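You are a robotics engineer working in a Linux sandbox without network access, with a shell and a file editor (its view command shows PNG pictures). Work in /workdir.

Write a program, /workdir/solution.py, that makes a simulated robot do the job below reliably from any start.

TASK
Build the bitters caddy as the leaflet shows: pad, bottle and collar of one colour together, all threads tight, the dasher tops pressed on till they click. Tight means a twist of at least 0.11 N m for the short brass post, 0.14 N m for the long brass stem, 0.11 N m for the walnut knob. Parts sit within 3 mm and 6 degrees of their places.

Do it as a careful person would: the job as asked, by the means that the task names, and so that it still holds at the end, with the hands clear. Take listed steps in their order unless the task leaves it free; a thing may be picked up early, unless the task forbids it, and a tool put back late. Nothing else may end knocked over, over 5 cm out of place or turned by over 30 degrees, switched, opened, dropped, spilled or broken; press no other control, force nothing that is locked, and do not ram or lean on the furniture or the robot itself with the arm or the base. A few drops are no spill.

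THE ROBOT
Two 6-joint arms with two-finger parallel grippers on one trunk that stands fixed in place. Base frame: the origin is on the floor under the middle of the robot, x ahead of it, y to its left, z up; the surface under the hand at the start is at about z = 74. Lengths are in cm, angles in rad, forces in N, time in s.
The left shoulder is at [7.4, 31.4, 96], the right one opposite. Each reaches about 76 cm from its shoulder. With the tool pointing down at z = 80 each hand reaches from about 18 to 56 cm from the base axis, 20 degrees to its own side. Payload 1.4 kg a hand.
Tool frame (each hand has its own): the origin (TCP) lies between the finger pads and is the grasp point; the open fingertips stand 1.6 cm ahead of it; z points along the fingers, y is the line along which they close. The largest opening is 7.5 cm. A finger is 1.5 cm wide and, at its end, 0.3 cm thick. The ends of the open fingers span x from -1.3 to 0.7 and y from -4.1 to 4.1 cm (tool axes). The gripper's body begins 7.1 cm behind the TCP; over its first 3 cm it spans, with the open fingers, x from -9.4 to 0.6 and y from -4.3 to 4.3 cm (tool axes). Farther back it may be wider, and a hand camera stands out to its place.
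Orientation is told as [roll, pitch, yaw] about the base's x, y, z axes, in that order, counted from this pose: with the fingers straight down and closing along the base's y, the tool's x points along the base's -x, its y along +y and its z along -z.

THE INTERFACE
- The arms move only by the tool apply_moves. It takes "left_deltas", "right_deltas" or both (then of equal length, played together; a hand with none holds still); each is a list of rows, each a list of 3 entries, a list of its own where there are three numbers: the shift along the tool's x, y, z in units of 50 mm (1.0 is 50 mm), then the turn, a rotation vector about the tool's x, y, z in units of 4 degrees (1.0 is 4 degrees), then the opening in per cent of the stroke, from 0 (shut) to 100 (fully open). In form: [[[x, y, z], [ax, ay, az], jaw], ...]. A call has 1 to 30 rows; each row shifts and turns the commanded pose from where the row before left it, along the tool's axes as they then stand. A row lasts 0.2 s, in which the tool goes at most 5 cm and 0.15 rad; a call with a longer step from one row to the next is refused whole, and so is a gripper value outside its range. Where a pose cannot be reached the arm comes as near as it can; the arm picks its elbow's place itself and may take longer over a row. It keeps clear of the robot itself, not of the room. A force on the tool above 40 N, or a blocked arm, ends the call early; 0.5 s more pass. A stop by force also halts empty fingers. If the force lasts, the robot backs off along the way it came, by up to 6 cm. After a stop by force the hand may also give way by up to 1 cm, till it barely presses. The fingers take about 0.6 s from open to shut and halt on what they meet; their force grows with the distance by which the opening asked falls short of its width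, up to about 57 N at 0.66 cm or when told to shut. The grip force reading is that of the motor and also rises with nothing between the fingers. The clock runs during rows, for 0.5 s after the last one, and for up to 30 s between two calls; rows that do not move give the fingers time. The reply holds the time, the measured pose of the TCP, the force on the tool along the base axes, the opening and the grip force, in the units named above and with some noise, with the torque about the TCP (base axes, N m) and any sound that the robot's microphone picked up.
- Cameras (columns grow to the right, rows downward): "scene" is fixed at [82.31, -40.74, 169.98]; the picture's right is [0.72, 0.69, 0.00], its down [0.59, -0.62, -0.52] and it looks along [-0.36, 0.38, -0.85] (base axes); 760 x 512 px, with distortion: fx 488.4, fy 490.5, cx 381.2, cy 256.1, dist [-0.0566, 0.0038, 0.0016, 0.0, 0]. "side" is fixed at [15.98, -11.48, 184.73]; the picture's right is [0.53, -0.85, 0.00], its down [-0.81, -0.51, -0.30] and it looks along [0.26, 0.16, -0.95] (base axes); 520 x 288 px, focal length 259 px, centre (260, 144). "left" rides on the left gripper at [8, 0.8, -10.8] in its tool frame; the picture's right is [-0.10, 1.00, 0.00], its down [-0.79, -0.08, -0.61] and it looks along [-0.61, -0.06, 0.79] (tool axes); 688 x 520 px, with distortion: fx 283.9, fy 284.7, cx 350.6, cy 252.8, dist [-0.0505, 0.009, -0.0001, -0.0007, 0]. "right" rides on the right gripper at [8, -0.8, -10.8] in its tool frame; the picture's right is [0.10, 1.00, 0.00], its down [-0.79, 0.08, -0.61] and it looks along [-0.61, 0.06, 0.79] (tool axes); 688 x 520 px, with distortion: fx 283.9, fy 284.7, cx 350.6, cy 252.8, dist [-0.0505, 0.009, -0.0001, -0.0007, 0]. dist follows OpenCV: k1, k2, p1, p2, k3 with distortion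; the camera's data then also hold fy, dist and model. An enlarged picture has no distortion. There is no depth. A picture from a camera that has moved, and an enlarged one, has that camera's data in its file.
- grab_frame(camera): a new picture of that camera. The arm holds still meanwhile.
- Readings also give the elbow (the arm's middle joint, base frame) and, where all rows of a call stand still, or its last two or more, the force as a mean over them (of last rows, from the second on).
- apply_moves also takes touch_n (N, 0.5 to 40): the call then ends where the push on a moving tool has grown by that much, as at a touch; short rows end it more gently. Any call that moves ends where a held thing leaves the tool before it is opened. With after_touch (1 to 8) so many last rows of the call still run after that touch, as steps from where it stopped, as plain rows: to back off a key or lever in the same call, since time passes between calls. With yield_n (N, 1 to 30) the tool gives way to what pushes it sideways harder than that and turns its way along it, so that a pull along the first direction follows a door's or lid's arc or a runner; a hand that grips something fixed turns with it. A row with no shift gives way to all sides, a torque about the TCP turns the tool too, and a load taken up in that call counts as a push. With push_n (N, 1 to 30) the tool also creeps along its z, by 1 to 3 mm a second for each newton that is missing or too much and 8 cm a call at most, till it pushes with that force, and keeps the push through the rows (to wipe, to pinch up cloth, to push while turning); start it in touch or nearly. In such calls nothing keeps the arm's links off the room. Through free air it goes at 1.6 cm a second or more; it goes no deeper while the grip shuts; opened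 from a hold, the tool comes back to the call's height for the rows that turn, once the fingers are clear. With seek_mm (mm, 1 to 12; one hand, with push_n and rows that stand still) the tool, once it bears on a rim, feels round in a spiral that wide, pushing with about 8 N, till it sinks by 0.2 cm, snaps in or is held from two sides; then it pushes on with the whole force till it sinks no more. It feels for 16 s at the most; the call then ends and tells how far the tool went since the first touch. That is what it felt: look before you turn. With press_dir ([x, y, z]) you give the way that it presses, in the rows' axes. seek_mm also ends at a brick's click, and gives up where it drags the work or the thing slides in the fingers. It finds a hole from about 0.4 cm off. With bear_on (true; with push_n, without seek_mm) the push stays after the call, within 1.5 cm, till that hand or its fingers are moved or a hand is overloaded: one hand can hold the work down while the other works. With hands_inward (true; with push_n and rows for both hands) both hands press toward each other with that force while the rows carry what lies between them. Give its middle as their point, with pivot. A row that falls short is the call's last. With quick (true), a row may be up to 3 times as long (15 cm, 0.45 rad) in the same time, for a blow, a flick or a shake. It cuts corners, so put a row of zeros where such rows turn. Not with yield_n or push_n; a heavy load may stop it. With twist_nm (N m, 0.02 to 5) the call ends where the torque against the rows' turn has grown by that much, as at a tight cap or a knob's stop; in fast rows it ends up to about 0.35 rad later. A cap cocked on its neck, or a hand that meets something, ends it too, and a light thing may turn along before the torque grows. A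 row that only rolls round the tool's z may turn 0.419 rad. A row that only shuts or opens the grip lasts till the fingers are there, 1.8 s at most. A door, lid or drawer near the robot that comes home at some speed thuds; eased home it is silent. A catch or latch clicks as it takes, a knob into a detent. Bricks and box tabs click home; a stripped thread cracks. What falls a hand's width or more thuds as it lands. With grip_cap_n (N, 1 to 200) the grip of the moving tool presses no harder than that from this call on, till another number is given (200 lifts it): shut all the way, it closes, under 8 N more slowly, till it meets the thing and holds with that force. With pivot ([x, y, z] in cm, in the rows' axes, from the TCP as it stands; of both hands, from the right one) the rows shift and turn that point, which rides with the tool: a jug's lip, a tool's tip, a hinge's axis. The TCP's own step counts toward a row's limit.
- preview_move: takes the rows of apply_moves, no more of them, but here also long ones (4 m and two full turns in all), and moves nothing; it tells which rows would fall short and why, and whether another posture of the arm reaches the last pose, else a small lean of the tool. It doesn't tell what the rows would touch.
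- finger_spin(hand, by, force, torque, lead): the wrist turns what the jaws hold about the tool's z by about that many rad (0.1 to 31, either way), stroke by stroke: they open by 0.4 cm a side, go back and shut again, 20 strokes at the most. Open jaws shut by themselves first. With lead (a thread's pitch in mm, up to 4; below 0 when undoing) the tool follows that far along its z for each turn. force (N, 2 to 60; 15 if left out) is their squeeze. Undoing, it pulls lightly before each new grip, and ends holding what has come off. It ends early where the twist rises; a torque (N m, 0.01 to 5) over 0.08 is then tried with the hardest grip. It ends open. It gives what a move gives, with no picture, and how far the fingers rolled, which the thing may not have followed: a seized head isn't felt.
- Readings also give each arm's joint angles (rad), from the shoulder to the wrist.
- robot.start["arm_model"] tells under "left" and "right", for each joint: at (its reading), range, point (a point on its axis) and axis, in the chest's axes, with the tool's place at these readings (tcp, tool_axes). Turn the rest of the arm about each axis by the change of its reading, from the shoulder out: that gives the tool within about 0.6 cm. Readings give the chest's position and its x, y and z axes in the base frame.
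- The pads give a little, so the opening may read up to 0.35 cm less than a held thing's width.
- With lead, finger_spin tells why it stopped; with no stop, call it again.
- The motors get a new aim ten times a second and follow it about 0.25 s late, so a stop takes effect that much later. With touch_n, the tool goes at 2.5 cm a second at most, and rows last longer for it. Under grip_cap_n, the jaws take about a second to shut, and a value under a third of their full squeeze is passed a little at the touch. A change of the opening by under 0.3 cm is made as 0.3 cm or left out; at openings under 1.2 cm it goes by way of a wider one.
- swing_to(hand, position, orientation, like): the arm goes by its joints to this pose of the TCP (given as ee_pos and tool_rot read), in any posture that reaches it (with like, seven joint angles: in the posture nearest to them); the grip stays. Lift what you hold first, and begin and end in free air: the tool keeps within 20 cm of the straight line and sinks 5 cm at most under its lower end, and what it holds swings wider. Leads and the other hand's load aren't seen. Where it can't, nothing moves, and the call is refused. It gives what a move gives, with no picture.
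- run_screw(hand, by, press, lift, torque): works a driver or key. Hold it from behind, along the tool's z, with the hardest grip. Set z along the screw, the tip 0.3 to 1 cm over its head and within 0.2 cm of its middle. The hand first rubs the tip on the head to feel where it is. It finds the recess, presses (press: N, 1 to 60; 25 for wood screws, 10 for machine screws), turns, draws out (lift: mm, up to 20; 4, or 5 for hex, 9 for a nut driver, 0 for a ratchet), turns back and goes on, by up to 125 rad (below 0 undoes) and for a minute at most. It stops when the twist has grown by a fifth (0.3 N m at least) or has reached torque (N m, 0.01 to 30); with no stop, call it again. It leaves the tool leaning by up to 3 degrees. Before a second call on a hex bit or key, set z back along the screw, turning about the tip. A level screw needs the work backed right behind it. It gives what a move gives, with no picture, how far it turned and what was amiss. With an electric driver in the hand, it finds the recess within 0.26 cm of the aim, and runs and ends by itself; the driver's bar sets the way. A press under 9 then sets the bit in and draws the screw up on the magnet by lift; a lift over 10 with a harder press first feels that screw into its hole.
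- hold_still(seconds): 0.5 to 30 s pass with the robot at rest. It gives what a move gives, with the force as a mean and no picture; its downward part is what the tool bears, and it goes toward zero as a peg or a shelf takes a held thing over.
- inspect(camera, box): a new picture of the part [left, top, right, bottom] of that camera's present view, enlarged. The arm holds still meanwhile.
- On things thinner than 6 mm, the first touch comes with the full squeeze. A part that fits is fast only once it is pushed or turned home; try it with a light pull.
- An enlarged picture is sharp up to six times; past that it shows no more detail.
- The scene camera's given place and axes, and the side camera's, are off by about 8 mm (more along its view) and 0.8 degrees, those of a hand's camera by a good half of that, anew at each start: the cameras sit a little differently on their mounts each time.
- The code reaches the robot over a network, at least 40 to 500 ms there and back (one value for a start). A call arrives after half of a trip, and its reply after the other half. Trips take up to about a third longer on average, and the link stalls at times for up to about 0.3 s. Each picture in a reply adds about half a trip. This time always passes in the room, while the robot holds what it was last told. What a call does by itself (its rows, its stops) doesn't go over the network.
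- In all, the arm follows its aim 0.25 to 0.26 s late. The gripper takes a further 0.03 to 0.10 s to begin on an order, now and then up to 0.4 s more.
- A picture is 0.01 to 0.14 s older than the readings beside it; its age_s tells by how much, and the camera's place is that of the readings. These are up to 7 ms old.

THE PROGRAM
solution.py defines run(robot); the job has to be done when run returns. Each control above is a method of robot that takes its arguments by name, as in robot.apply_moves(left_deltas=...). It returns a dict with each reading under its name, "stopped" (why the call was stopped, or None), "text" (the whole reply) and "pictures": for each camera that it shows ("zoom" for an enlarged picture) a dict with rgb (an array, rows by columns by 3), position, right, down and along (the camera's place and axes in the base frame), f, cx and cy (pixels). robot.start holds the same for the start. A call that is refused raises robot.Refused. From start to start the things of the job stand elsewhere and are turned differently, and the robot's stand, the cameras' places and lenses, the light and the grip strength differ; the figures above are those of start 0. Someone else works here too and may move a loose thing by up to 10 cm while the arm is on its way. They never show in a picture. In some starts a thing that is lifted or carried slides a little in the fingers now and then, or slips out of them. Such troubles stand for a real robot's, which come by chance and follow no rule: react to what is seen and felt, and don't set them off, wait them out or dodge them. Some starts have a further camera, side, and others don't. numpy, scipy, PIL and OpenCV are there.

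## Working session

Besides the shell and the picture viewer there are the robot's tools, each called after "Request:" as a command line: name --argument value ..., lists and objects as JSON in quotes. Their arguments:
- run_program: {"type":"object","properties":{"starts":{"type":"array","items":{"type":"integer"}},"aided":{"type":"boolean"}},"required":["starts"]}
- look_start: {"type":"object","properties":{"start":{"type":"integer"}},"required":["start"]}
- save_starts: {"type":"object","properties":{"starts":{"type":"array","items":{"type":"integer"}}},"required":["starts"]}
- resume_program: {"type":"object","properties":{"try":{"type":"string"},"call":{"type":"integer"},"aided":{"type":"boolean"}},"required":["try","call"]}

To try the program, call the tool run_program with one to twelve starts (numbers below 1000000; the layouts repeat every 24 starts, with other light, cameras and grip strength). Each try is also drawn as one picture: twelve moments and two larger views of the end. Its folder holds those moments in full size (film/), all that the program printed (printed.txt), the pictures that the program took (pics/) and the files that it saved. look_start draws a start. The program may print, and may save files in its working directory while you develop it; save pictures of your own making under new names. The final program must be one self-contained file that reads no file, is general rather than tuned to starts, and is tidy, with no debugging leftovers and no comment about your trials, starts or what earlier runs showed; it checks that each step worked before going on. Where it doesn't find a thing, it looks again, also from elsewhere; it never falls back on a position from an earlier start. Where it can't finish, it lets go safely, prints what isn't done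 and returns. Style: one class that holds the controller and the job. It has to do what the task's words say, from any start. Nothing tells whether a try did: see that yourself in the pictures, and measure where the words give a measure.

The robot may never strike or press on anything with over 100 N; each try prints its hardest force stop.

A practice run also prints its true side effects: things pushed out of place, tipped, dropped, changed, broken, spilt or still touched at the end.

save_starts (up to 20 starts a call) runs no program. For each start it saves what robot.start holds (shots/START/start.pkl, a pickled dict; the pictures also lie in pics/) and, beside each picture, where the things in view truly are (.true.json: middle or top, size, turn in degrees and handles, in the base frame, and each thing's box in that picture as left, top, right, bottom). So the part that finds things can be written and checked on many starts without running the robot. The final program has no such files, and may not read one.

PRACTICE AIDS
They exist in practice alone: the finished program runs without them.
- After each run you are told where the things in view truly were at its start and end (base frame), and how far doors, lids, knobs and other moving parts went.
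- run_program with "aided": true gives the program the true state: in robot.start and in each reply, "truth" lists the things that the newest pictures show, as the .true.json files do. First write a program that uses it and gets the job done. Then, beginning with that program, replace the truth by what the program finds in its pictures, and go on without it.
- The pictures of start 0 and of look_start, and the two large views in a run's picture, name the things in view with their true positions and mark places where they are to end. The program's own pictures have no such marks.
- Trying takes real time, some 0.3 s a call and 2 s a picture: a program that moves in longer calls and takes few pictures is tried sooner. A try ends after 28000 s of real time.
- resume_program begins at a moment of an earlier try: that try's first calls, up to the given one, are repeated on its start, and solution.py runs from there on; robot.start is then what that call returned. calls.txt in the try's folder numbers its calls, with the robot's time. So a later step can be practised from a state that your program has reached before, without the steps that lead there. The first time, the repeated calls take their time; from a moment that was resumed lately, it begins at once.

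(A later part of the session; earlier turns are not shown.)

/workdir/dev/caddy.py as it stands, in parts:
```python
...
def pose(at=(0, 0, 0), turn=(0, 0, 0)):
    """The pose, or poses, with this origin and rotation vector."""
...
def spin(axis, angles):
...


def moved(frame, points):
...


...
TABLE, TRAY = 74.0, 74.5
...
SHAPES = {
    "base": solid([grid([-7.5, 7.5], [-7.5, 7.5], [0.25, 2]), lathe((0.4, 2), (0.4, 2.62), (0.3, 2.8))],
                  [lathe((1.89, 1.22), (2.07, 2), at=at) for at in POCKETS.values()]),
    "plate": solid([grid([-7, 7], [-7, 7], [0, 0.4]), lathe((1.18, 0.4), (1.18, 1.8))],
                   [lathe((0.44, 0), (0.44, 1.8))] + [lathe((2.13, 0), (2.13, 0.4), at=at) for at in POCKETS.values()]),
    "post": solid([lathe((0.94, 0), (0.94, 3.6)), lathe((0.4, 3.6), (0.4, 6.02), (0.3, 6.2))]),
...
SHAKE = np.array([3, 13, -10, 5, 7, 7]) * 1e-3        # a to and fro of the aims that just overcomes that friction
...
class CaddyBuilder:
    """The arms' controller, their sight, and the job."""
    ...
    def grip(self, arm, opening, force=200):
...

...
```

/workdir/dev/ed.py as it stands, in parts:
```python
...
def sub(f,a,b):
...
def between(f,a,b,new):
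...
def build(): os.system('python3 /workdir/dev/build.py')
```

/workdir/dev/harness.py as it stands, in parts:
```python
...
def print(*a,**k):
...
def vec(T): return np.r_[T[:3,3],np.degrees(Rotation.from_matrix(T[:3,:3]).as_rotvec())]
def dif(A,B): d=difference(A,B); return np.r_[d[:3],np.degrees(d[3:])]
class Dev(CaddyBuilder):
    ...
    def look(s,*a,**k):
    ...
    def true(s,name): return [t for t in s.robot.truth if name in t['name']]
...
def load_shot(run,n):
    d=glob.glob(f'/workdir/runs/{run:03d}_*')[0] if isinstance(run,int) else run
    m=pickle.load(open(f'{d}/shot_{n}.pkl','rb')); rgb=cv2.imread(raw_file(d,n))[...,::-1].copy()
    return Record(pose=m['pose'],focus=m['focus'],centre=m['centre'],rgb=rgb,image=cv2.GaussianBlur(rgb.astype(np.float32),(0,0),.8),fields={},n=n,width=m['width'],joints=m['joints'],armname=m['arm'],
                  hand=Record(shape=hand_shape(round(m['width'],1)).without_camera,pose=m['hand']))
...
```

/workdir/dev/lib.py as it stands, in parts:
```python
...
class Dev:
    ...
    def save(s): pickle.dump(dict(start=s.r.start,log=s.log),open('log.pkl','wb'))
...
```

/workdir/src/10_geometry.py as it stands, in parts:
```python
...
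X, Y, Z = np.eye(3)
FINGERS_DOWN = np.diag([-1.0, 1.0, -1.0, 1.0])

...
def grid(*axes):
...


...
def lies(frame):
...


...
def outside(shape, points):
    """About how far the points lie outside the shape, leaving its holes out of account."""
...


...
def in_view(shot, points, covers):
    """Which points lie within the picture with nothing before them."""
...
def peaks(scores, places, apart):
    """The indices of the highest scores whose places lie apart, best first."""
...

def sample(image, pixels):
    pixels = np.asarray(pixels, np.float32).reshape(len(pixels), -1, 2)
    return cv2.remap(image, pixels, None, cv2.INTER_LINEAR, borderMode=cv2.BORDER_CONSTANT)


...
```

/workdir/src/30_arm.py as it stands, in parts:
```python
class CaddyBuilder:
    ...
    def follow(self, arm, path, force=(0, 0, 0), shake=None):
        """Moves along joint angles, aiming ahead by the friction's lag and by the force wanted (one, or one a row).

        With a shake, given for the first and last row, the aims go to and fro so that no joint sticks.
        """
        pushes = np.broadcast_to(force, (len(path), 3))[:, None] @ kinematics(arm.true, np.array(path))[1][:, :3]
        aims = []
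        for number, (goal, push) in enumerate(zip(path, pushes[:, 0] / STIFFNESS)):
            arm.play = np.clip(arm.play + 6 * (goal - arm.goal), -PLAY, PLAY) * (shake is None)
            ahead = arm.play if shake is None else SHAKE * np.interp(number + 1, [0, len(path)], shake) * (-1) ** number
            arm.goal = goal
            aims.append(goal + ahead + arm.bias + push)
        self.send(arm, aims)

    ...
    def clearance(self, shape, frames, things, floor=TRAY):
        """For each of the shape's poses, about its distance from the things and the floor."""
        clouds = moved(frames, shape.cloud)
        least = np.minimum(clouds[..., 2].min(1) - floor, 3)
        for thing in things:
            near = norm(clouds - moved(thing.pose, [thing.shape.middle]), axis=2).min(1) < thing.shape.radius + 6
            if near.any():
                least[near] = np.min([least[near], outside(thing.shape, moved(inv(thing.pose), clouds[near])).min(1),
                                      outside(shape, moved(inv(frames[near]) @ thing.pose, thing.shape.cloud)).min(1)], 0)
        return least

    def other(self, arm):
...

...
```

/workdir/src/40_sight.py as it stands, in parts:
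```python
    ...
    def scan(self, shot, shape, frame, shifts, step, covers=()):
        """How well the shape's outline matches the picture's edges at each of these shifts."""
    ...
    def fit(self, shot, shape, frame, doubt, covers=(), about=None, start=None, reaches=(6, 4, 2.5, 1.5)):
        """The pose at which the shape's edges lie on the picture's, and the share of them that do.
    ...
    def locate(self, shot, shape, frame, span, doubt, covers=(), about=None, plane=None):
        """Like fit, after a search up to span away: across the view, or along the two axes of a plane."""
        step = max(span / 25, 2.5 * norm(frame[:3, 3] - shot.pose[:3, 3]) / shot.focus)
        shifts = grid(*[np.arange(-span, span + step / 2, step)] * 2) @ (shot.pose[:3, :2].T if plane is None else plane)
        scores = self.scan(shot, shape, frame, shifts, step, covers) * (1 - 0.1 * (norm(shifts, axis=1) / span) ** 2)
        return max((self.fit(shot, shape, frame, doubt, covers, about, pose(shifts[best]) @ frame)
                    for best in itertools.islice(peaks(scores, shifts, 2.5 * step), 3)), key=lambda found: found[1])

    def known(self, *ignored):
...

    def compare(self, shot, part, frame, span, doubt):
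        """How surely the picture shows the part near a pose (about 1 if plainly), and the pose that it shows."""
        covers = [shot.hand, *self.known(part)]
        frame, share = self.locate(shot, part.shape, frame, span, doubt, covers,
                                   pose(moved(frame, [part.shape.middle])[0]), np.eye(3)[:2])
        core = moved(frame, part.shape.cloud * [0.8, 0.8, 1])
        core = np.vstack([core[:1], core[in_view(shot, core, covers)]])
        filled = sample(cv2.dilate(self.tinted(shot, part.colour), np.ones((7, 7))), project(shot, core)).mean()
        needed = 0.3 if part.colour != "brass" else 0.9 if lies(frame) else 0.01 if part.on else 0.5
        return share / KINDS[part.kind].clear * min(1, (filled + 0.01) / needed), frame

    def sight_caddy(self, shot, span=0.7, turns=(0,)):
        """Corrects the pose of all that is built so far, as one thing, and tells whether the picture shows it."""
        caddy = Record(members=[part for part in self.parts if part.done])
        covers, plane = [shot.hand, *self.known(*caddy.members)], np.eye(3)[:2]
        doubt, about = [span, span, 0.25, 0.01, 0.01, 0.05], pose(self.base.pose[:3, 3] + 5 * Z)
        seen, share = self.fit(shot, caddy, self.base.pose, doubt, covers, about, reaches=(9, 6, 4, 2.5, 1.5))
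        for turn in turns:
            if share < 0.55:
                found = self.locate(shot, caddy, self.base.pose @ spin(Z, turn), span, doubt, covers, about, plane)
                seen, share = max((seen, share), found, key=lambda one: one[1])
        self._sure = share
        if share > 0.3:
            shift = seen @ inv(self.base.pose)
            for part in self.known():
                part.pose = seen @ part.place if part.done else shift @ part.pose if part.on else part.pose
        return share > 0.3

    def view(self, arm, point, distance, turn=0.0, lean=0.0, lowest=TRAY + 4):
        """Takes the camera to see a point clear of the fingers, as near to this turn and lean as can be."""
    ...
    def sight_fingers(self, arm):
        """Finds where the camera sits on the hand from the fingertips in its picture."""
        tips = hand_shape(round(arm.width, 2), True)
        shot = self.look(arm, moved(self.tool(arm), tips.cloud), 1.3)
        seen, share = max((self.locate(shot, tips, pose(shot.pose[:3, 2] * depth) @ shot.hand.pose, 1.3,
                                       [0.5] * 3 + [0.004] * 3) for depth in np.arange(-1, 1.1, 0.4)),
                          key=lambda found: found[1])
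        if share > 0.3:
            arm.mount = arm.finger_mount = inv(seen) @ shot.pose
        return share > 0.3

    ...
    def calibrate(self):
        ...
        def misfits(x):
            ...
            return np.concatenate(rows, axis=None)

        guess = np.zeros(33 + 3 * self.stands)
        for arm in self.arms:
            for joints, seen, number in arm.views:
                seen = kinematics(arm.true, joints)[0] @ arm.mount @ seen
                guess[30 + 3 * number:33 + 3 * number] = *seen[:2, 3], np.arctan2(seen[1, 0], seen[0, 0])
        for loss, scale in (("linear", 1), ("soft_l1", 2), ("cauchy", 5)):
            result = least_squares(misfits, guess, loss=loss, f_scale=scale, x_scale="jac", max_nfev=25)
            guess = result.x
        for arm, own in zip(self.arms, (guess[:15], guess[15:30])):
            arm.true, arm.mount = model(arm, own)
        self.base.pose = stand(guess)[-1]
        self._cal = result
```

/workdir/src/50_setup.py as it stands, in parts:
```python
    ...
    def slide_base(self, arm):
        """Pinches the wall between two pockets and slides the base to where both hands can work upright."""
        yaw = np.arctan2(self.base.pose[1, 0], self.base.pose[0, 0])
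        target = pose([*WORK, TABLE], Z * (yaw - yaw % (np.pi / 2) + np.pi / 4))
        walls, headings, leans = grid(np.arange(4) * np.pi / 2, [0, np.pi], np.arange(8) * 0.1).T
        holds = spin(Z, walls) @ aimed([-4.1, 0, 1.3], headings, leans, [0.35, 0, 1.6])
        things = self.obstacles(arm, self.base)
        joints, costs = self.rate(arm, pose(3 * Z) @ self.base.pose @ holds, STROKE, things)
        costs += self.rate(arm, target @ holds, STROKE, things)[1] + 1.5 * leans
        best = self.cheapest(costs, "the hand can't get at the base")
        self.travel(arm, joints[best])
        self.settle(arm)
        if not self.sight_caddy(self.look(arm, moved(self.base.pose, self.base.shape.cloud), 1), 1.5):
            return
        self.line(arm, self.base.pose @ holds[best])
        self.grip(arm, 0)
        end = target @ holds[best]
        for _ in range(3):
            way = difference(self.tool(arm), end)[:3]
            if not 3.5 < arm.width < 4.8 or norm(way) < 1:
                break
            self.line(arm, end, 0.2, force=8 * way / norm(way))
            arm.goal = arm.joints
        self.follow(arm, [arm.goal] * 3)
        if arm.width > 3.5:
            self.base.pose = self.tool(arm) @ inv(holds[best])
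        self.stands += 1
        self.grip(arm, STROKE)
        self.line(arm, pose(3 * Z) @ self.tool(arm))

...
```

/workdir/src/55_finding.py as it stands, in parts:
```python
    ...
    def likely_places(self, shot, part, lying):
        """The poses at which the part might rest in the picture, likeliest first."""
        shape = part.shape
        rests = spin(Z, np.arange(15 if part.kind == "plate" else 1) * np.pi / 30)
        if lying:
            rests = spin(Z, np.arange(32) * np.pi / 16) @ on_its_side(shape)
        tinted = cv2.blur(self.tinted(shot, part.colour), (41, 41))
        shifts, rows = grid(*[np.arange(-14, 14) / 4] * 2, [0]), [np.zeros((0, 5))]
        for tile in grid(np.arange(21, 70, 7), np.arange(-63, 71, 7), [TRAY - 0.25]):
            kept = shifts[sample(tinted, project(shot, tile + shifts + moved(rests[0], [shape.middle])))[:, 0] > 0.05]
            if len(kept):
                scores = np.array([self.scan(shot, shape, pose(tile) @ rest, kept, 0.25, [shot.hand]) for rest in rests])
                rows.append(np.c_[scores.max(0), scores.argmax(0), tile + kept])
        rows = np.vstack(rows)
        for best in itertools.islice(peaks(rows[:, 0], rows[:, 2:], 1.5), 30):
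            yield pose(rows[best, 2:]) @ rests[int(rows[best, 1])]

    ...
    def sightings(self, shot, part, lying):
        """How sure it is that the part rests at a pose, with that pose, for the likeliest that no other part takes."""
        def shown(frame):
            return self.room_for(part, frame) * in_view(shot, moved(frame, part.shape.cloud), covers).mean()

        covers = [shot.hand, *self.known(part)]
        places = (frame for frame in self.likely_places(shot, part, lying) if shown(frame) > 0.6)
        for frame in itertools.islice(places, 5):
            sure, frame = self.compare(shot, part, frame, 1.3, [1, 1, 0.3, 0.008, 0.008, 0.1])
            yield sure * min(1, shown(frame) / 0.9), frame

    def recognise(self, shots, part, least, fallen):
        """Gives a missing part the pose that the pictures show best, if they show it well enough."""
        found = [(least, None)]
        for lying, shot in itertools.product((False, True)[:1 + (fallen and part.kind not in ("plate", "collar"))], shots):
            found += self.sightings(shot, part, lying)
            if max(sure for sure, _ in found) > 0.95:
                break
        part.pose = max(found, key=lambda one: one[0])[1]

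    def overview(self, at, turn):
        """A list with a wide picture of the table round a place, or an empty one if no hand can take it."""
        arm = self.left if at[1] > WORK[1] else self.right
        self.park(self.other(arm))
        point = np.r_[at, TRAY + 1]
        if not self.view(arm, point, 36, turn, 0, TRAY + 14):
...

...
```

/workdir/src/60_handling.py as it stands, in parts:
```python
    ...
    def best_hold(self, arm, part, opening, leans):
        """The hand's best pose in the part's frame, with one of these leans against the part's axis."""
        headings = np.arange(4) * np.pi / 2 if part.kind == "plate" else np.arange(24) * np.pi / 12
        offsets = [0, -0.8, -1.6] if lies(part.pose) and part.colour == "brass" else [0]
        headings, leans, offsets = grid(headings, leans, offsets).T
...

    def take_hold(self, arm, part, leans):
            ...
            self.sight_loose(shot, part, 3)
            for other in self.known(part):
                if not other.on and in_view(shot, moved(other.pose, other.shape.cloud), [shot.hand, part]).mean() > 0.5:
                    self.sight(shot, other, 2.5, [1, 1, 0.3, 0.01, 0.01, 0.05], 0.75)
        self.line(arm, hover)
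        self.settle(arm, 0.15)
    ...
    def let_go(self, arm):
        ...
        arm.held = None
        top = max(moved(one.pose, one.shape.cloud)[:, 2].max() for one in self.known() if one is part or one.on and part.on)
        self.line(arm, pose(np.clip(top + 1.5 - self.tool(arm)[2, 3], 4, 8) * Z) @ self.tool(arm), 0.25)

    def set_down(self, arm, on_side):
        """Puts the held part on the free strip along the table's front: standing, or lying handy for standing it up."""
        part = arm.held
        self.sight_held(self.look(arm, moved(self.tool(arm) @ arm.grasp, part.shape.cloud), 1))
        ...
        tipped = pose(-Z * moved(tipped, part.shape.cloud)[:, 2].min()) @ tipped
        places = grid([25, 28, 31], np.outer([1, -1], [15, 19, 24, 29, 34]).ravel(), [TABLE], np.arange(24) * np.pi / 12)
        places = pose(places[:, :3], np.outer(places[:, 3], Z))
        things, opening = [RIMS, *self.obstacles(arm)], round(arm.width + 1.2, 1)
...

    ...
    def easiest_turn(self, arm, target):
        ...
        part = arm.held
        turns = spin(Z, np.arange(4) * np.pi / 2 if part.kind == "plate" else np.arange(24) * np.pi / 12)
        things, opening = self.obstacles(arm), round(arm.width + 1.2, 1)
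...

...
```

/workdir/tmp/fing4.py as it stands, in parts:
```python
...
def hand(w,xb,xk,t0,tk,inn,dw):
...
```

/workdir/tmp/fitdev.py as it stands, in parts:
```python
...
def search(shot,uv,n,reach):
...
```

View /workdir/tmp/b.png

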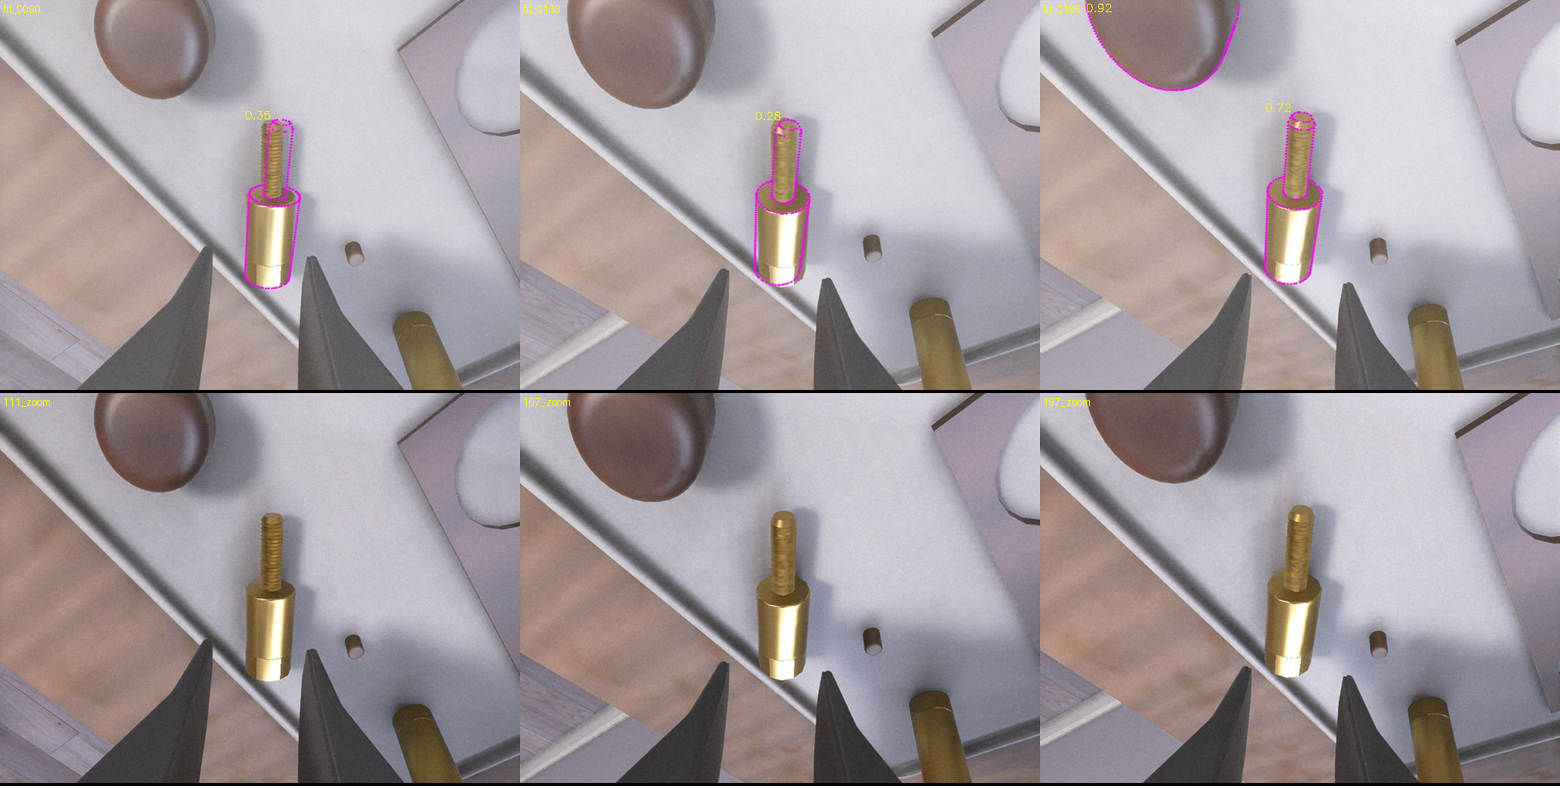

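View /workdir/tmp/a.png

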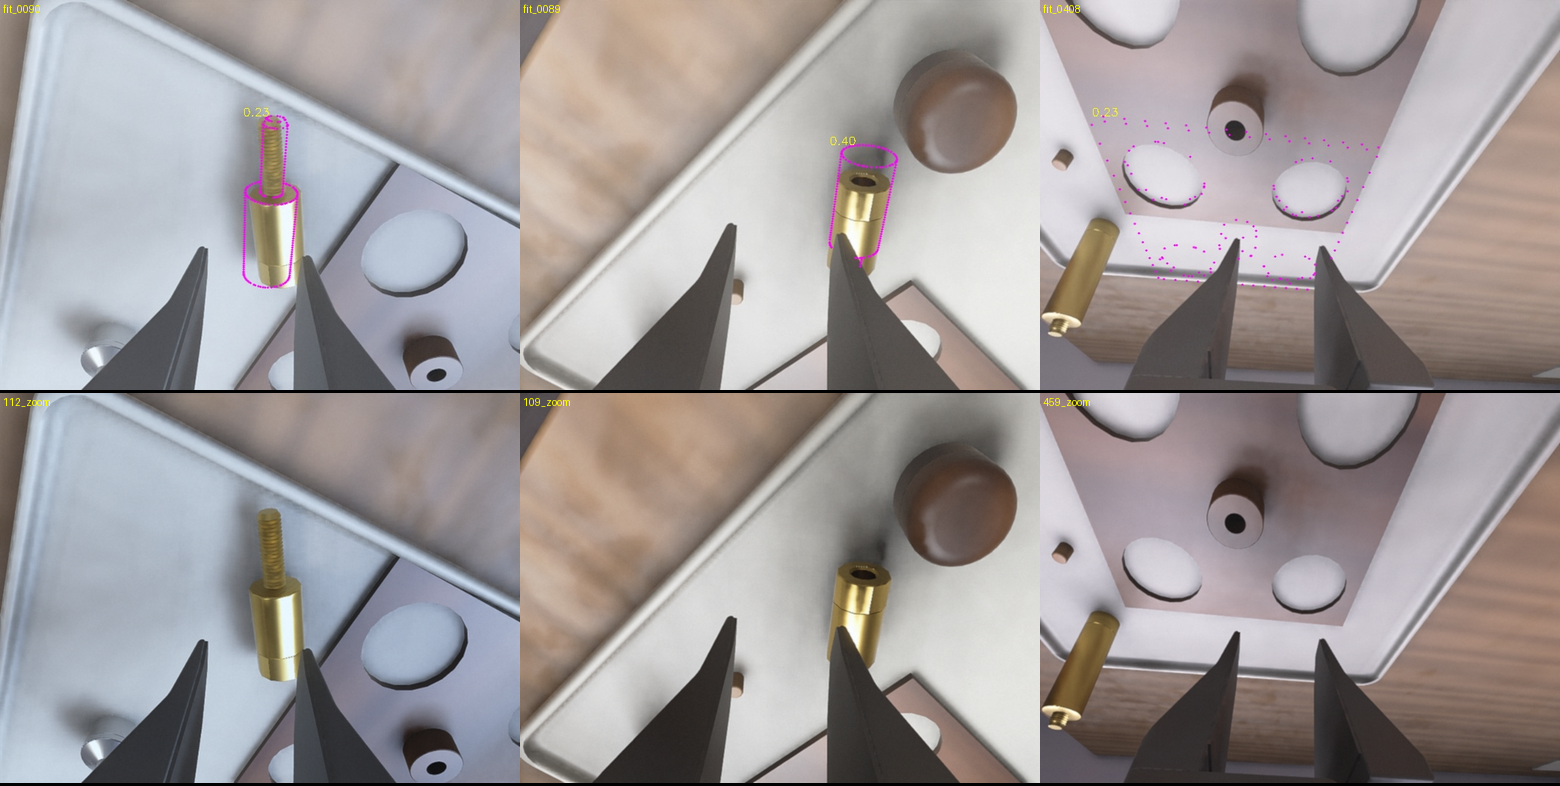

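```bash
cd /workdir; cat > tmp/t1.py <<'E'
import sys; sys.path.insert(0,'/workdir/dev')
from harness import *
class R: 
    Refused=Exception; start={}
def state(run,start,call):
    d=CaddyBuilder.__new__(CaddyBuilder); d.__dict__.update(pickle.load(open(f'/workdir/runs/{run:03d}_start{start}/state_{call}.pkl','rb')))
    for p in d.parts: p.shape=SHAPES[p.kind]
    return d
for st,call,n in ((152,85,90),(140,85,90),(143,84,89),(152,85,139),(152,85,166)):
    d=state(33,st,call); shot=load_shot(f'/workdir/runs/033_start{st}',n); part=d.parts[1]
    mid=pose(moved(part.pose,[part.shape.middle])[0])
    print(st,n,vec(part.pose).round(1))
    for dz in (0,-0.5,0.5):
        out=[]
        for t in (0,.1,-.1,.2,-.2):
            t0=time.time()
            s,T=d.compare(shot,part,pose(dz*Z)@mid@spin(Z,t)@inv(mid)@part.pose,3,[1,1,.3,.01,.01,.1])
            out.append((round(s,2),round(dif(part.pose,T)[5]),round(T[2,3],1)))
        print('  dz',dz,out,round(time.time()-t0,2))
E
python3 tmp/t1.py 2>&1 | sed 's/np.float64//g; s/np.float32//g'
```

```text
152 90 [  53.9  -41.4   75.3 -102.3   40.1  102.2]
  dz 0 [((0.42), 1, (75.3)), ((0.78), 4, (75.2)), ((0.27), -4, (75.4)), ((0.32), 11, (75.5)), ((0.23), -12, (75.0))] 0.11
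  dz -0.5 [((0.89), 4, (75.0)), ((0.82), 4, (75.2)), ((0.27), -6, (75.3)), ((0.35), 10, (74.5)), ((0.27), -12, (74.8))] 0.12
  dz 0.5 [((0.76), 4, (75.2)), ((0.76), 4, (75.2)), ((0.29), -5, (75.5)), ((0.3), 11, (75.9)), ((0.21), -12, (75.9))] 0.16
140 90 [ 48.4 -28.6  74.7 -82.2  59.9  82.2]
  dz 0 [((0.24), 3, (75.0)), ((0.79), 11, (74.9)), ((0.13), -6, (74.4)), ((0.85), 11, (75.0)), ((0.07), -14, (74.7))] 0.2
  dz -0.5 [((0.26), 1, (74.4)), ((0.36), 6, (73.8)), ((0.1), -5, (74.1)), ((0.87), 11, (74.8)), ((0.11), -11, (74.2))] 0.13
  dz 0.5 [((0.18), 1, (75.1)), ((0.76), 11, (75.1)), ((0.16), -5, (75.4)), ((0.73), 11, (75.1)), ((0.12), -11, (75.4))] 0.14
143 89 [ 48.6 -44.8  74.9 -30.2  86.6  30. ]
  dz 0 [((0.44), 3, (74.9)), ((0.46), 3, (74.9)), ((0.16), -5, (75.0)), ((0.23), 13, (74.8)), ((0.17), -8, (74.9))] 0.11
  dz -0.5 [((0.34), 2, (74.8)), ((0.29), 2, (74.3)), ((0.27), -1, (74.8)), ((0.26), 14, (74.2)), ((0.21), -7, (74.2))] 0.11
  dz 0.5 [((0.68), 2, (75.1)), ((0.28), 3, (75.0)), ((0.26), -3, (75.4)), ((0.2), 13, (75.5)), ((0.13), -9, (75.2))] 0.11
152 139 [  53.9  -41.4   75.3 -102.3   40.1  102.2]
  dz 0 [((0.95), 4, (75.3)), ((0.95), 4, (75.3)), ((0.22), -7, (75.1)), ((0.21), 12, (75.2)), ((0.23), -12, (75.5))] 0.14
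  dz -0.5 [((0.95), 4, (75.2)), ((0.96), 4, (75.2)), ((0.33), -6, (74.8)), ((0.25), 12, (74.8)), ((0.3), -11, (74.5))] 0.11
  dz 0.5 [((0.33), 0, (75.6)), ((0.95), 4, (75.3)), ((0.28), -5, (75.7)), ((0.19), 13, (75.7)), ((0.23), -12, (75.6))] 0.12
152 166 [  53.9  -41.4   75.3 -102.3   40.1  102.2]
  dz 0 [((0.96), 4, (75.2)), ((0.95), 4, (75.2)), ((0.29), -4, (75.7)), ((0.28), 10, (75.3)), ((0.22), -12, (75.4))] 0.11
  dz -0.5 [((0.96), 4, (75.2)), ((0.96), 4, (75.2)), ((0.27), -6, (75.2)), ((0.23), 11, (74.5)), ((0.22), -12, (75.2))] 0.2
  dz 0.5 [((0.94), 4, (75.2)), ((0.94), 4, (75.2)), ((0.26), -5, (75.8)), ((0.29), 12, (76.0)), ((0.18), -11, (75.7))] 0.19
```

```bash
cd /workdir; cat > tmp/e.py <<'E'
import sys; sys.path.insert(0,'/workdir/dev')
from ed import *
sub('40_sight.py','''        covers = [shot.hand, *self.known(part)]
        frame, share = self.locate(shot, part.shape, frame, span, doubt, covers,
                                   pose(moved(frame, [part.shape.middle])[0]), np.eye(3)[:2])
''','''        covers, middle = [shot.hand, *self.known(part)], pose(moved(frame, [part.shape.middle])[0])
        starts = middle @ spin(Z, [0, 0.07, -0.07, 0.16, -0.16] if lies(frame) else [0]) @ inv(middle) @ frame
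        frame, share = surest(self.locate(shot, part.shape, start, span, doubt, covers, middle, LEVEL)
                              for start in starts)
''')
sub('10_geometry.py','''FINGERS_DOWN = ''','''LEVEL = np.array([X, Y])
FINGERS_DOWN = ''')
sub('10_geometry.py','''def sample(image''','''def surest(findings):
    """The best of some pairs of a pose and how well a picture bears it out."""
    return max(findings, key=lambda finding: finding[1])


def sample(image''')
sub('40_sight.py','''        shifts = grid(*[np.arange(-span, span + step / 2, step)] * 2) @ (shot.pose[:3, :2].T if plane is None else plane)
''','''        plane = shot.pose[:3, :2].T if plane is None else plane
        shifts = grid(*[np.arange(-span, span + step / 2, step)] * 2) @ plane
''')
sub('40_sight.py','''        return max((self.fit(shot, shape, frame, doubt, covers, about, pose(shifts[best]) @ frame)
                    for best in itertools.islice(peaks(scores, shifts, 2.5 * step), 3)), key=lambda found: found[1])
''','''        return surest(self.fit(shot, shape, frame, doubt, covers, about, pose(shifts[best]) @ frame)
                      for best in itertools.islice(peaks(scores, shifts, 2.5 * step), 3))
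''')
sub('40_sight.py','''        covers, plane = [shot.hand, *self.known(*caddy.members)], np.eye(3)[:2]
''','''        covers = [shot.hand, *self.known(*caddy.members)]
''')
sub('40_sight.py','''covers, about, plane)
                seen, share = max((seen, share), found, key=lambda one: one[1])
''','''covers, about, LEVEL)
                seen, share = surest([(seen, share), found])
''')
sub('40_sight.py','''        seen, share = max((self.locate(shot, tips, pose(shot.pose[:3, 2] * depth) @ shot.hand.pose, 1.3,
                                       [0.5] * 3 + [0.004] * 3) for depth in np.arange(-1, 1.1, 0.4)),
                          key=lambda found: found[1])
''','''        starts = pose(np.outer(np.arange(-1, 1.1, 0.4), shot.pose[:3, 2])) @ shot.hand.pose
        seen, share = surest(self.locate(shot, tips, start, 1.3, [0.5] * 3 + [0.004] * 3) for start in starts)
''')
sub('40_sight.py','''            result = least_squares(misfits, guess, loss=loss, f_scale=scale, x_scale="jac", max_nfev=25)
            guess = result.x
''','''            guess = least_squares(misfits, guess, loss=loss, f_scale=scale, x_scale="jac", max_nfev=25).x
''')
sub('40_sight.py','''        self._cal = result
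''','''        self._cal = Record(x=guess, fun=misfits(guess))
''')
# finding
sub('55_finding.py','''                scores = np.array([self.scan(shot, shape, pose(tile) @ rest, kept, 0.25, [shot.hand]) for rest in rests])
''','''                scores = np.array([self.scan(shot, shape, at, kept, 0.25, [shot.hand]) for at in pose(tile) @ rests])
''')
sub('55_finding.py','''        """How sure it is that the part rests at a pose, with that pose, for the likeliest that no other part takes."""
''','''        """The part's likeliest resting poses that no other part takes, each with how surely the picture shows it."""
''')
sub('55_finding.py','''            yield sure * min(1, shown(frame) / 0.9), frame
''','''            yield frame, sure * min(1, shown(frame) / 0.9)
''')
between('55_finding.py','''        found = [(least, None)]''','''    def overview''','''        best, may_lie = (None, least), fallen and part.kind not in ("plate", "collar")
        for lying, shot in itertools.product([False] + [True] * may_lie, shots):
            if best[1] < 0.95:
                best = surest([best, *self.sightings(shot, part, lying)])
        part.pose = best[0]

''')
# arm
sub('30_arm.py','''            ahead = arm.play if shake is None else SHAKE * np.interp(number + 1, [0, len(path)], shake) * (-1) ** number
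            arm.goal = goal
            aims.append(goal + ahead + arm.bias + push)
''','''            swing = 0 if shake is None else np.interp(number + 1, [0, len(path)], shake) * (-1) ** number
            arm.goal = goal
            aims.append(goal + arm.play + swing * SHAKE + arm.bias + push)
''')
sub('30_arm.py','''                least[near] = np.min([least[near], outside(thing.shape, moved(inv(thing.pose), clouds[near])).min(1),
                                      outside(shape, moved(inv(frames[near]) @ thing.pose, thing.shape.cloud)).min(1)], 0)
''','''                from_thing = outside(thing.shape, moved(inv(thing.pose), clouds[near]))
                from_shape = outside(shape, moved(inv(frames[near]) @ thing.pose, thing.shape.cloud))
                least[near] = np.min([least[near], from_thing.min(1), from_shape.min(1)], 0)
''')
# handling
sub('60_handling.py','''            for other in self.known(part):
                if not other.on and in_view(shot, moved(other.pose, other.shape.cloud), [shot.hand, part]).mean() > 0.5:
''','''            for other in self.known(part):
                shown = in_view(shot, moved(other.pose, other.shape.cloud), [shot.hand, part]).mean()
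                if shown > 0.5 and not other.on:
''')
sub('60_handling.py','''        top = max(moved(one.pose, one.shape.cloud)[:, 2].max() for one in self.known() if one is part or one.on and part.on)
''','''        below = [one for one in self.known() if one.on] if part.on else [part]
        top = max(moved(one.pose, one.shape.cloud)[:, 2].max() for one in below)
''')
sub('60_handling.py','''        """Puts the held part on the free strip along the table's front: standing, or lying handy for standing it up."""
''','''        """Puts the held part on the free strip along the table's front: upright, or lying handy to be stood up."""
''')
sub('60_handling.py','''        places = grid([25, 28, 31], np.outer([1, -1], [15, 19, 24, 29, 34]).ravel(), [TABLE], np.arange(24) * np.pi / 12)
''','''        places = grid([25, 28, 31], np.outer([1, -1], [15, 19, 24, 29, 34]).ravel(), [TABLE], HEADINGS)
''')
sub('60_handling.py','''        headings = np.arange(4) * np.pi / 2 if part.kind == "plate" else np.arange(24) * np.pi / 12
''','''        headings = QUARTERS if part.kind == "plate" else HEADINGS
''')
sub('60_handling.py','''spin(Z, np.arange(4) * np.pi / 2 if part.kind == "plate" else np.arange(24) * np.pi / 12)''','''spin(Z, QUARTERS if part.kind == "plate" else HEADINGS)''')
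sub('50_setup.py','''grid(np.arange(4) * np.pi / 2, [0, np.pi]''','''grid(QUARTERS, [0, np.pi]''')
sub('10_geometry.py','''FINGERS_DOWN = ''','''QUARTERS, HEADINGS = np.arange(4) * np.pi / 2, np.arange(24) * np.pi / 12
FINGERS_DOWN = ''')
build()
E
python3 tmp/e.py
cat > dev/final.py <<'E'
import re,ast,sys,builtins
sys.path.insert(0,'/workdir/dev')
from build import build
lines=[l for l in build().split('\n') if not re.search(r'self\.tell\(|self\.probe\(|self\._sure|self\._s |self\.misses|self\._cal',l)]
s='\n'.join(lines).rstrip('\n')+'\n'
out=sys.argv[1] if len(sys.argv)>1 else '/workdir/solution.py'
open(out,'w').write(s)
t=ast.parse(s)
for i,l in enumerate(s.split('\n'),1):
    if len(l)>120: print('long',i,len(l),l.strip()[:70])
    if l!=l.rstrip(): print('space',i)
loads={n.id for n in ast.walk(t) if isinstance(n,ast.Name) and isinstance(n.ctx,ast.Load)}|{n.attr for n in ast.walk(t) if isinstance(n,ast.Attribute) and isinstance(n.ctx,ast.Load)}
for n in ast.walk(t):
    if isinstance(n,ast.FunctionDef):
        if n.name not in loads and n.name not in('run','__init__'): print('unused def',n.name)
        own={m.id for m in ast.walk(n) if isinstance(m,ast.Name) and isinstance(m.ctx,ast.Load)}
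        for m in ast.walk(n):
            if isinstance(m,ast.Name) and isinstance(m.ctx,ast.Store) and m.id not in own and m.id!='_': print('unused local',n.name,m.id)
        for a in n.args.args:
            if a.arg not in own and a.arg!='self': print('unused arg',n.name,a.arg)
    if isinstance(n,ast.Name) and isinstance(n.ctx,ast.Store) and n.id not in loads and n.id!='_': print('unused',n.id)
    if isinstance(n,ast.keyword) and n.arg and n.arg not in loads: print('kw never read',n.arg,end='; ')
print(len(lines),'lines')
E
python3 dev/final.py tmp/final.py; python3 -c "
from PIL import Image
a=[Image.open('runs/031_start133/pics/%s_zoom.png'%n) for n in ('025','040')]
o=Image.new('RGB',(a[0].width*2,a[0].height))
for i,x in enumerate(a): o.paste(x,(i*a[0].width,0))
o.save('tmp/a.png')"; ls pics | head; ls tmp | grep -i leaf
```

```text
kw never read maxsize; kw never read borderMode; kw never read initial; kw never read grip_cap_n; kw never read rgb; kw never read keepdims; kw never read keepdims; kw never read position; kw never read orientation; kw never read like; kw never read rgb; kw never read keepdims; kw never read f_scale; kw never read x_scale; kw never read max_nfev; kw never read keepdims; 1262 lines
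```

View /workdir/tmp/a.png

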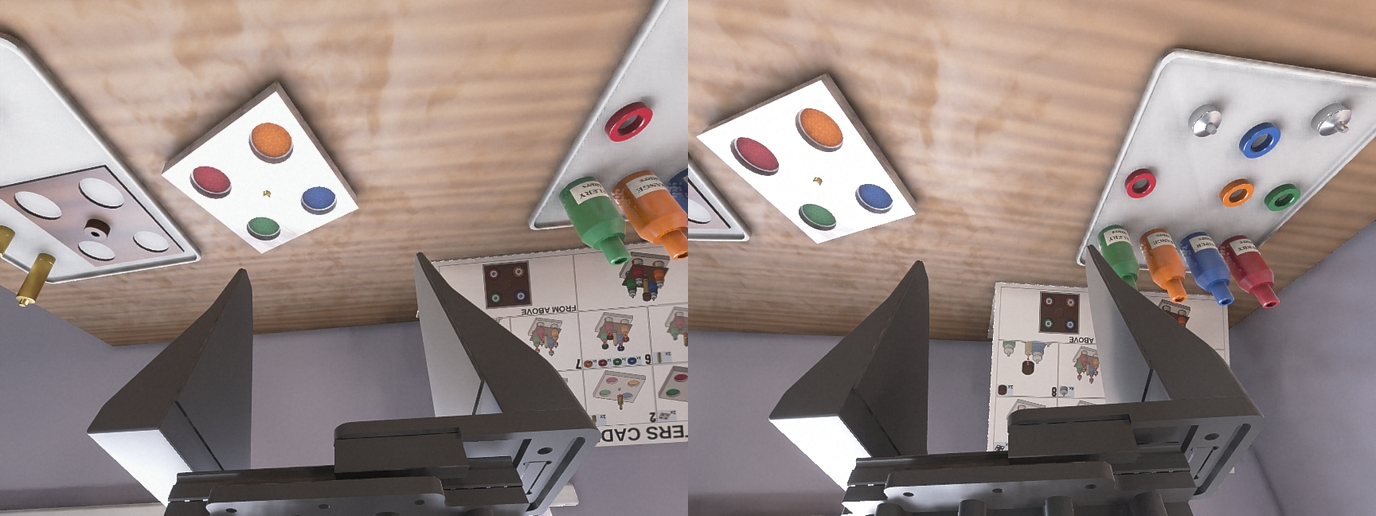

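```bash
cd /workdir; ls runs | head -8; for d in runs/00[123]_*; do echo $d; ls $d/pics | tr '\n' ' '; echo; ls $d | tr '\n' ' '; echo; done; ls tmp | head -80 | tr '\n' ' '
```

```text
003_start1
004_start10
005_start10
006_start10
007_start9
008_start0
008_start11
008_start7
runs/003_start1
000_left.json 000_left.png 000_right.json 000_right.png 000_scene.json 000_scene.png 000_side.json 000_side.png 001_zoom.json 001_zoom.png 002_zoom.json 002_zoom.png 003_zoom.json 003_zoom.png 004_zoom.json 004_zoom.png 005_zoom.json 005_zoom.png 006_zoom.json 006_zoom.png 007_zoom.json 007_zoom.png 008_zoom.json 008_zoom.png 
calls.txt film film.png pics printed.txt solution.py 
a.png a1.png a2.png a3.png an1.py an2.py b.png base1.py cal.pkl cal1.py cal2.py cal3.py det.py det0.pkl det1.pkl e.py final.py fing.pkl fing.py fing2.py fing3.py fing4.py fitdev.py hy.py o1.txt o2.txt prof.pkl prof.py prof2.py prof3.py q.py scenes0.png scenes1.png scenes2.png stiff.py t.py t1.py t2.py v.py 
```

```bash
cd /workdir; cat > solution.py <<'E'
import sys; sys.path.insert(0,'/workdir/dev')
from harness import *
def run(robot):
    d=Dev(robot); p=np.array([75.,24,86])
    d.grip(d.left,7.5)
    print(d.view(d.left,p,36,0,0.9,TABLE+16))
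    d.look(d.left,p+grid([0],[-14,14],[-10,10]),6)
    d.look(d.left,p+grid([0],[-14,14],[-10,10]),0)
E
python3 - <<'E'
import json
for f in ('000_scene','000_left'):
    import glob
    g=glob.glob('/workdir/shots/0/pics/%s.true.json'%f)
    if g: print([ (t['name'],t.get('centre')) for t in json.load(open(g[0])) if 'leaf' in t['name']] if isinstance(json.load(open(g[0])),list) else list(json.load(open(g[0]))))
E
```

```text
['time_s', 'things']
['time_s', 'things']
```

Request:
run_program --starts '[0]'

```text
start 0: the program ran to its end; ended at 7 s after 4 calls; force stops 0; side effects: none; picture: runs/034_start0/film.png
truly, at the start (base frame, cm): marble caddy base middle [43.2, 9.0, 75.4], turned 157.0 degrees; walnut gallery plate middle [58.6, -26.2, 75.4], turned -87.0 degrees; orange bitters bottle middle [61.3, 38.3, 79.9], turned -90.0 degrees; orange neck collar middle [46.7, 47.4, 75.0], turned -41.0 degrees; red bitters bottle middle [61.3, 50.7, 79.9], turned -90.0 degrees; red neck collar middle [56.3, 30.8, 75.0], turned 93.0 degrees; green bitters bottle middle [61.3, 32.1, 79.9], turned -90.0 degrees; green neck collar middle [52.8, 50.7, 75.0], turned -90.0 degrees; blue bitters bottle middle [61.3, 44.5, 79.9], turned -90.0 degrees; blue neck collar middle [50.6, 36.5, 75.0], turned 147.0 degrees; short brass post middle [57.7, -38.2, 77.6], turned -87.0 degrees; long brass stem middle [63.2, -37.9, 78.4], turned -87.0 degrees; walnut knob middle [47.2, -39.3, 75.8], turned -87.0 degrees; steel dasher top middle [27.2, 38.8, 75.5], turned 37.0 degrees; steel dasher top middle [45.3, 35.2, 76.0], turned -90.0 degrees; steel dasher top middle [35.4, -24.6, 75.5], turned 101.0 degrees
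truly, at the end (base frame, cm): marble caddy base middle [43.2, 9.0, 75.4], turned 157.0 degrees; walnut gallery plate middle [58.6, -26.2, 75.4], turned -87.0 degrees; orange bitters bottle middle [61.3, 38.3, 79.9], turned -90.0 degrees; orange neck collar middle [46.7, 47.4, 75.0], turned -41.0 degrees; red bitters bottle middle [61.3, 50.7, 79.9], turned -90.0 degrees; red neck collar middle [56.3, 30.8, 75.0], turned 93.0 degrees; green bitters bottle middle [61.3, 32.1, 79.9], turned -90.0 degrees; green neck collar middle [52.8, 50.7, 75.0], turned -90.0 degrees; blue bitters bottle middle [61.3, 44.5, 79.9], turned -90.0 degrees; blue neck collar middle [50.6, 36.5, 75.0], turned 147.0 degrees; short brass post middle [57.7, -38.2, 77.6], turned -87.0 degrees; long brass stem middle [63.2, -37.9, 78.4], turned -87.0 degrees; walnut knob middle [47.2, -39.3, 75.8], turned -87.0 degrees; steel dasher top middle [27.2, 38.8, 75.5], turned 37.0 degrees; steel dasher top middle [45.3, 35.2, 76.0], turned -90.0 degrees; steel dasher top middle [35.4, -24.6, 75.5], turned 101.0 degrees
```

```bash
cd /workdir; ls runs/034_start0/pics; python3 -c "
from PIL import Image
import glob
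a=[Image.open(f).rotate(180).resize((1000,756),Image.LANCZOS) for f in sorted(glob.glob('runs/034_start0/pics/*zoom.png'))]
o=Image.new('RGB',(2000,756))
for i,x in enumerate(a): o.paste(x,(i*1000,0))
o.save('tmp/a.png')"; python3 dev/final.py; head -c 600 solution.py
```

```text
000_left.json
000_left.png
000_right.json
000_right.png
000_scene.json
000_scene.png
000_side.json
000_side.png
004_zoom.json
004_zoom.png
005_zoom.json
005_zoom.png
kw never read maxsize; kw never read borderMode; kw never read initial; kw never read grip_cap_n; kw never read rgb; kw never read keepdims; kw never read keepdims; kw never read position; kw never read orientation; kw never read like; kw never read rgb; kw never read keepdims; kw never read f_scale; kw never read x_scale; kw never read max_nfev; kw never read keepdims; 1262 lines
"""Builds the bitters caddy with two soft arms, guided by their hand cameras.

Lengths are in cm, angles in rad, and a pose is a 4 x 4 matrix. Every part is a solid model whose
edges are fitted to the pictures. The same models tell what hides what, and what would touch what.
"""
import itertools
from functools import lru_cache
from types import SimpleNamespace as Record

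import cv2
import numpy as np
from numpy.linalg import inv, norm
from scipy.optimize import least_squares
from scipy.spatial import ConvexHull
from scipy.spatial.transform import Rotation

X, Y, Z = np.eye(3)
LEVEL = np.array(
```

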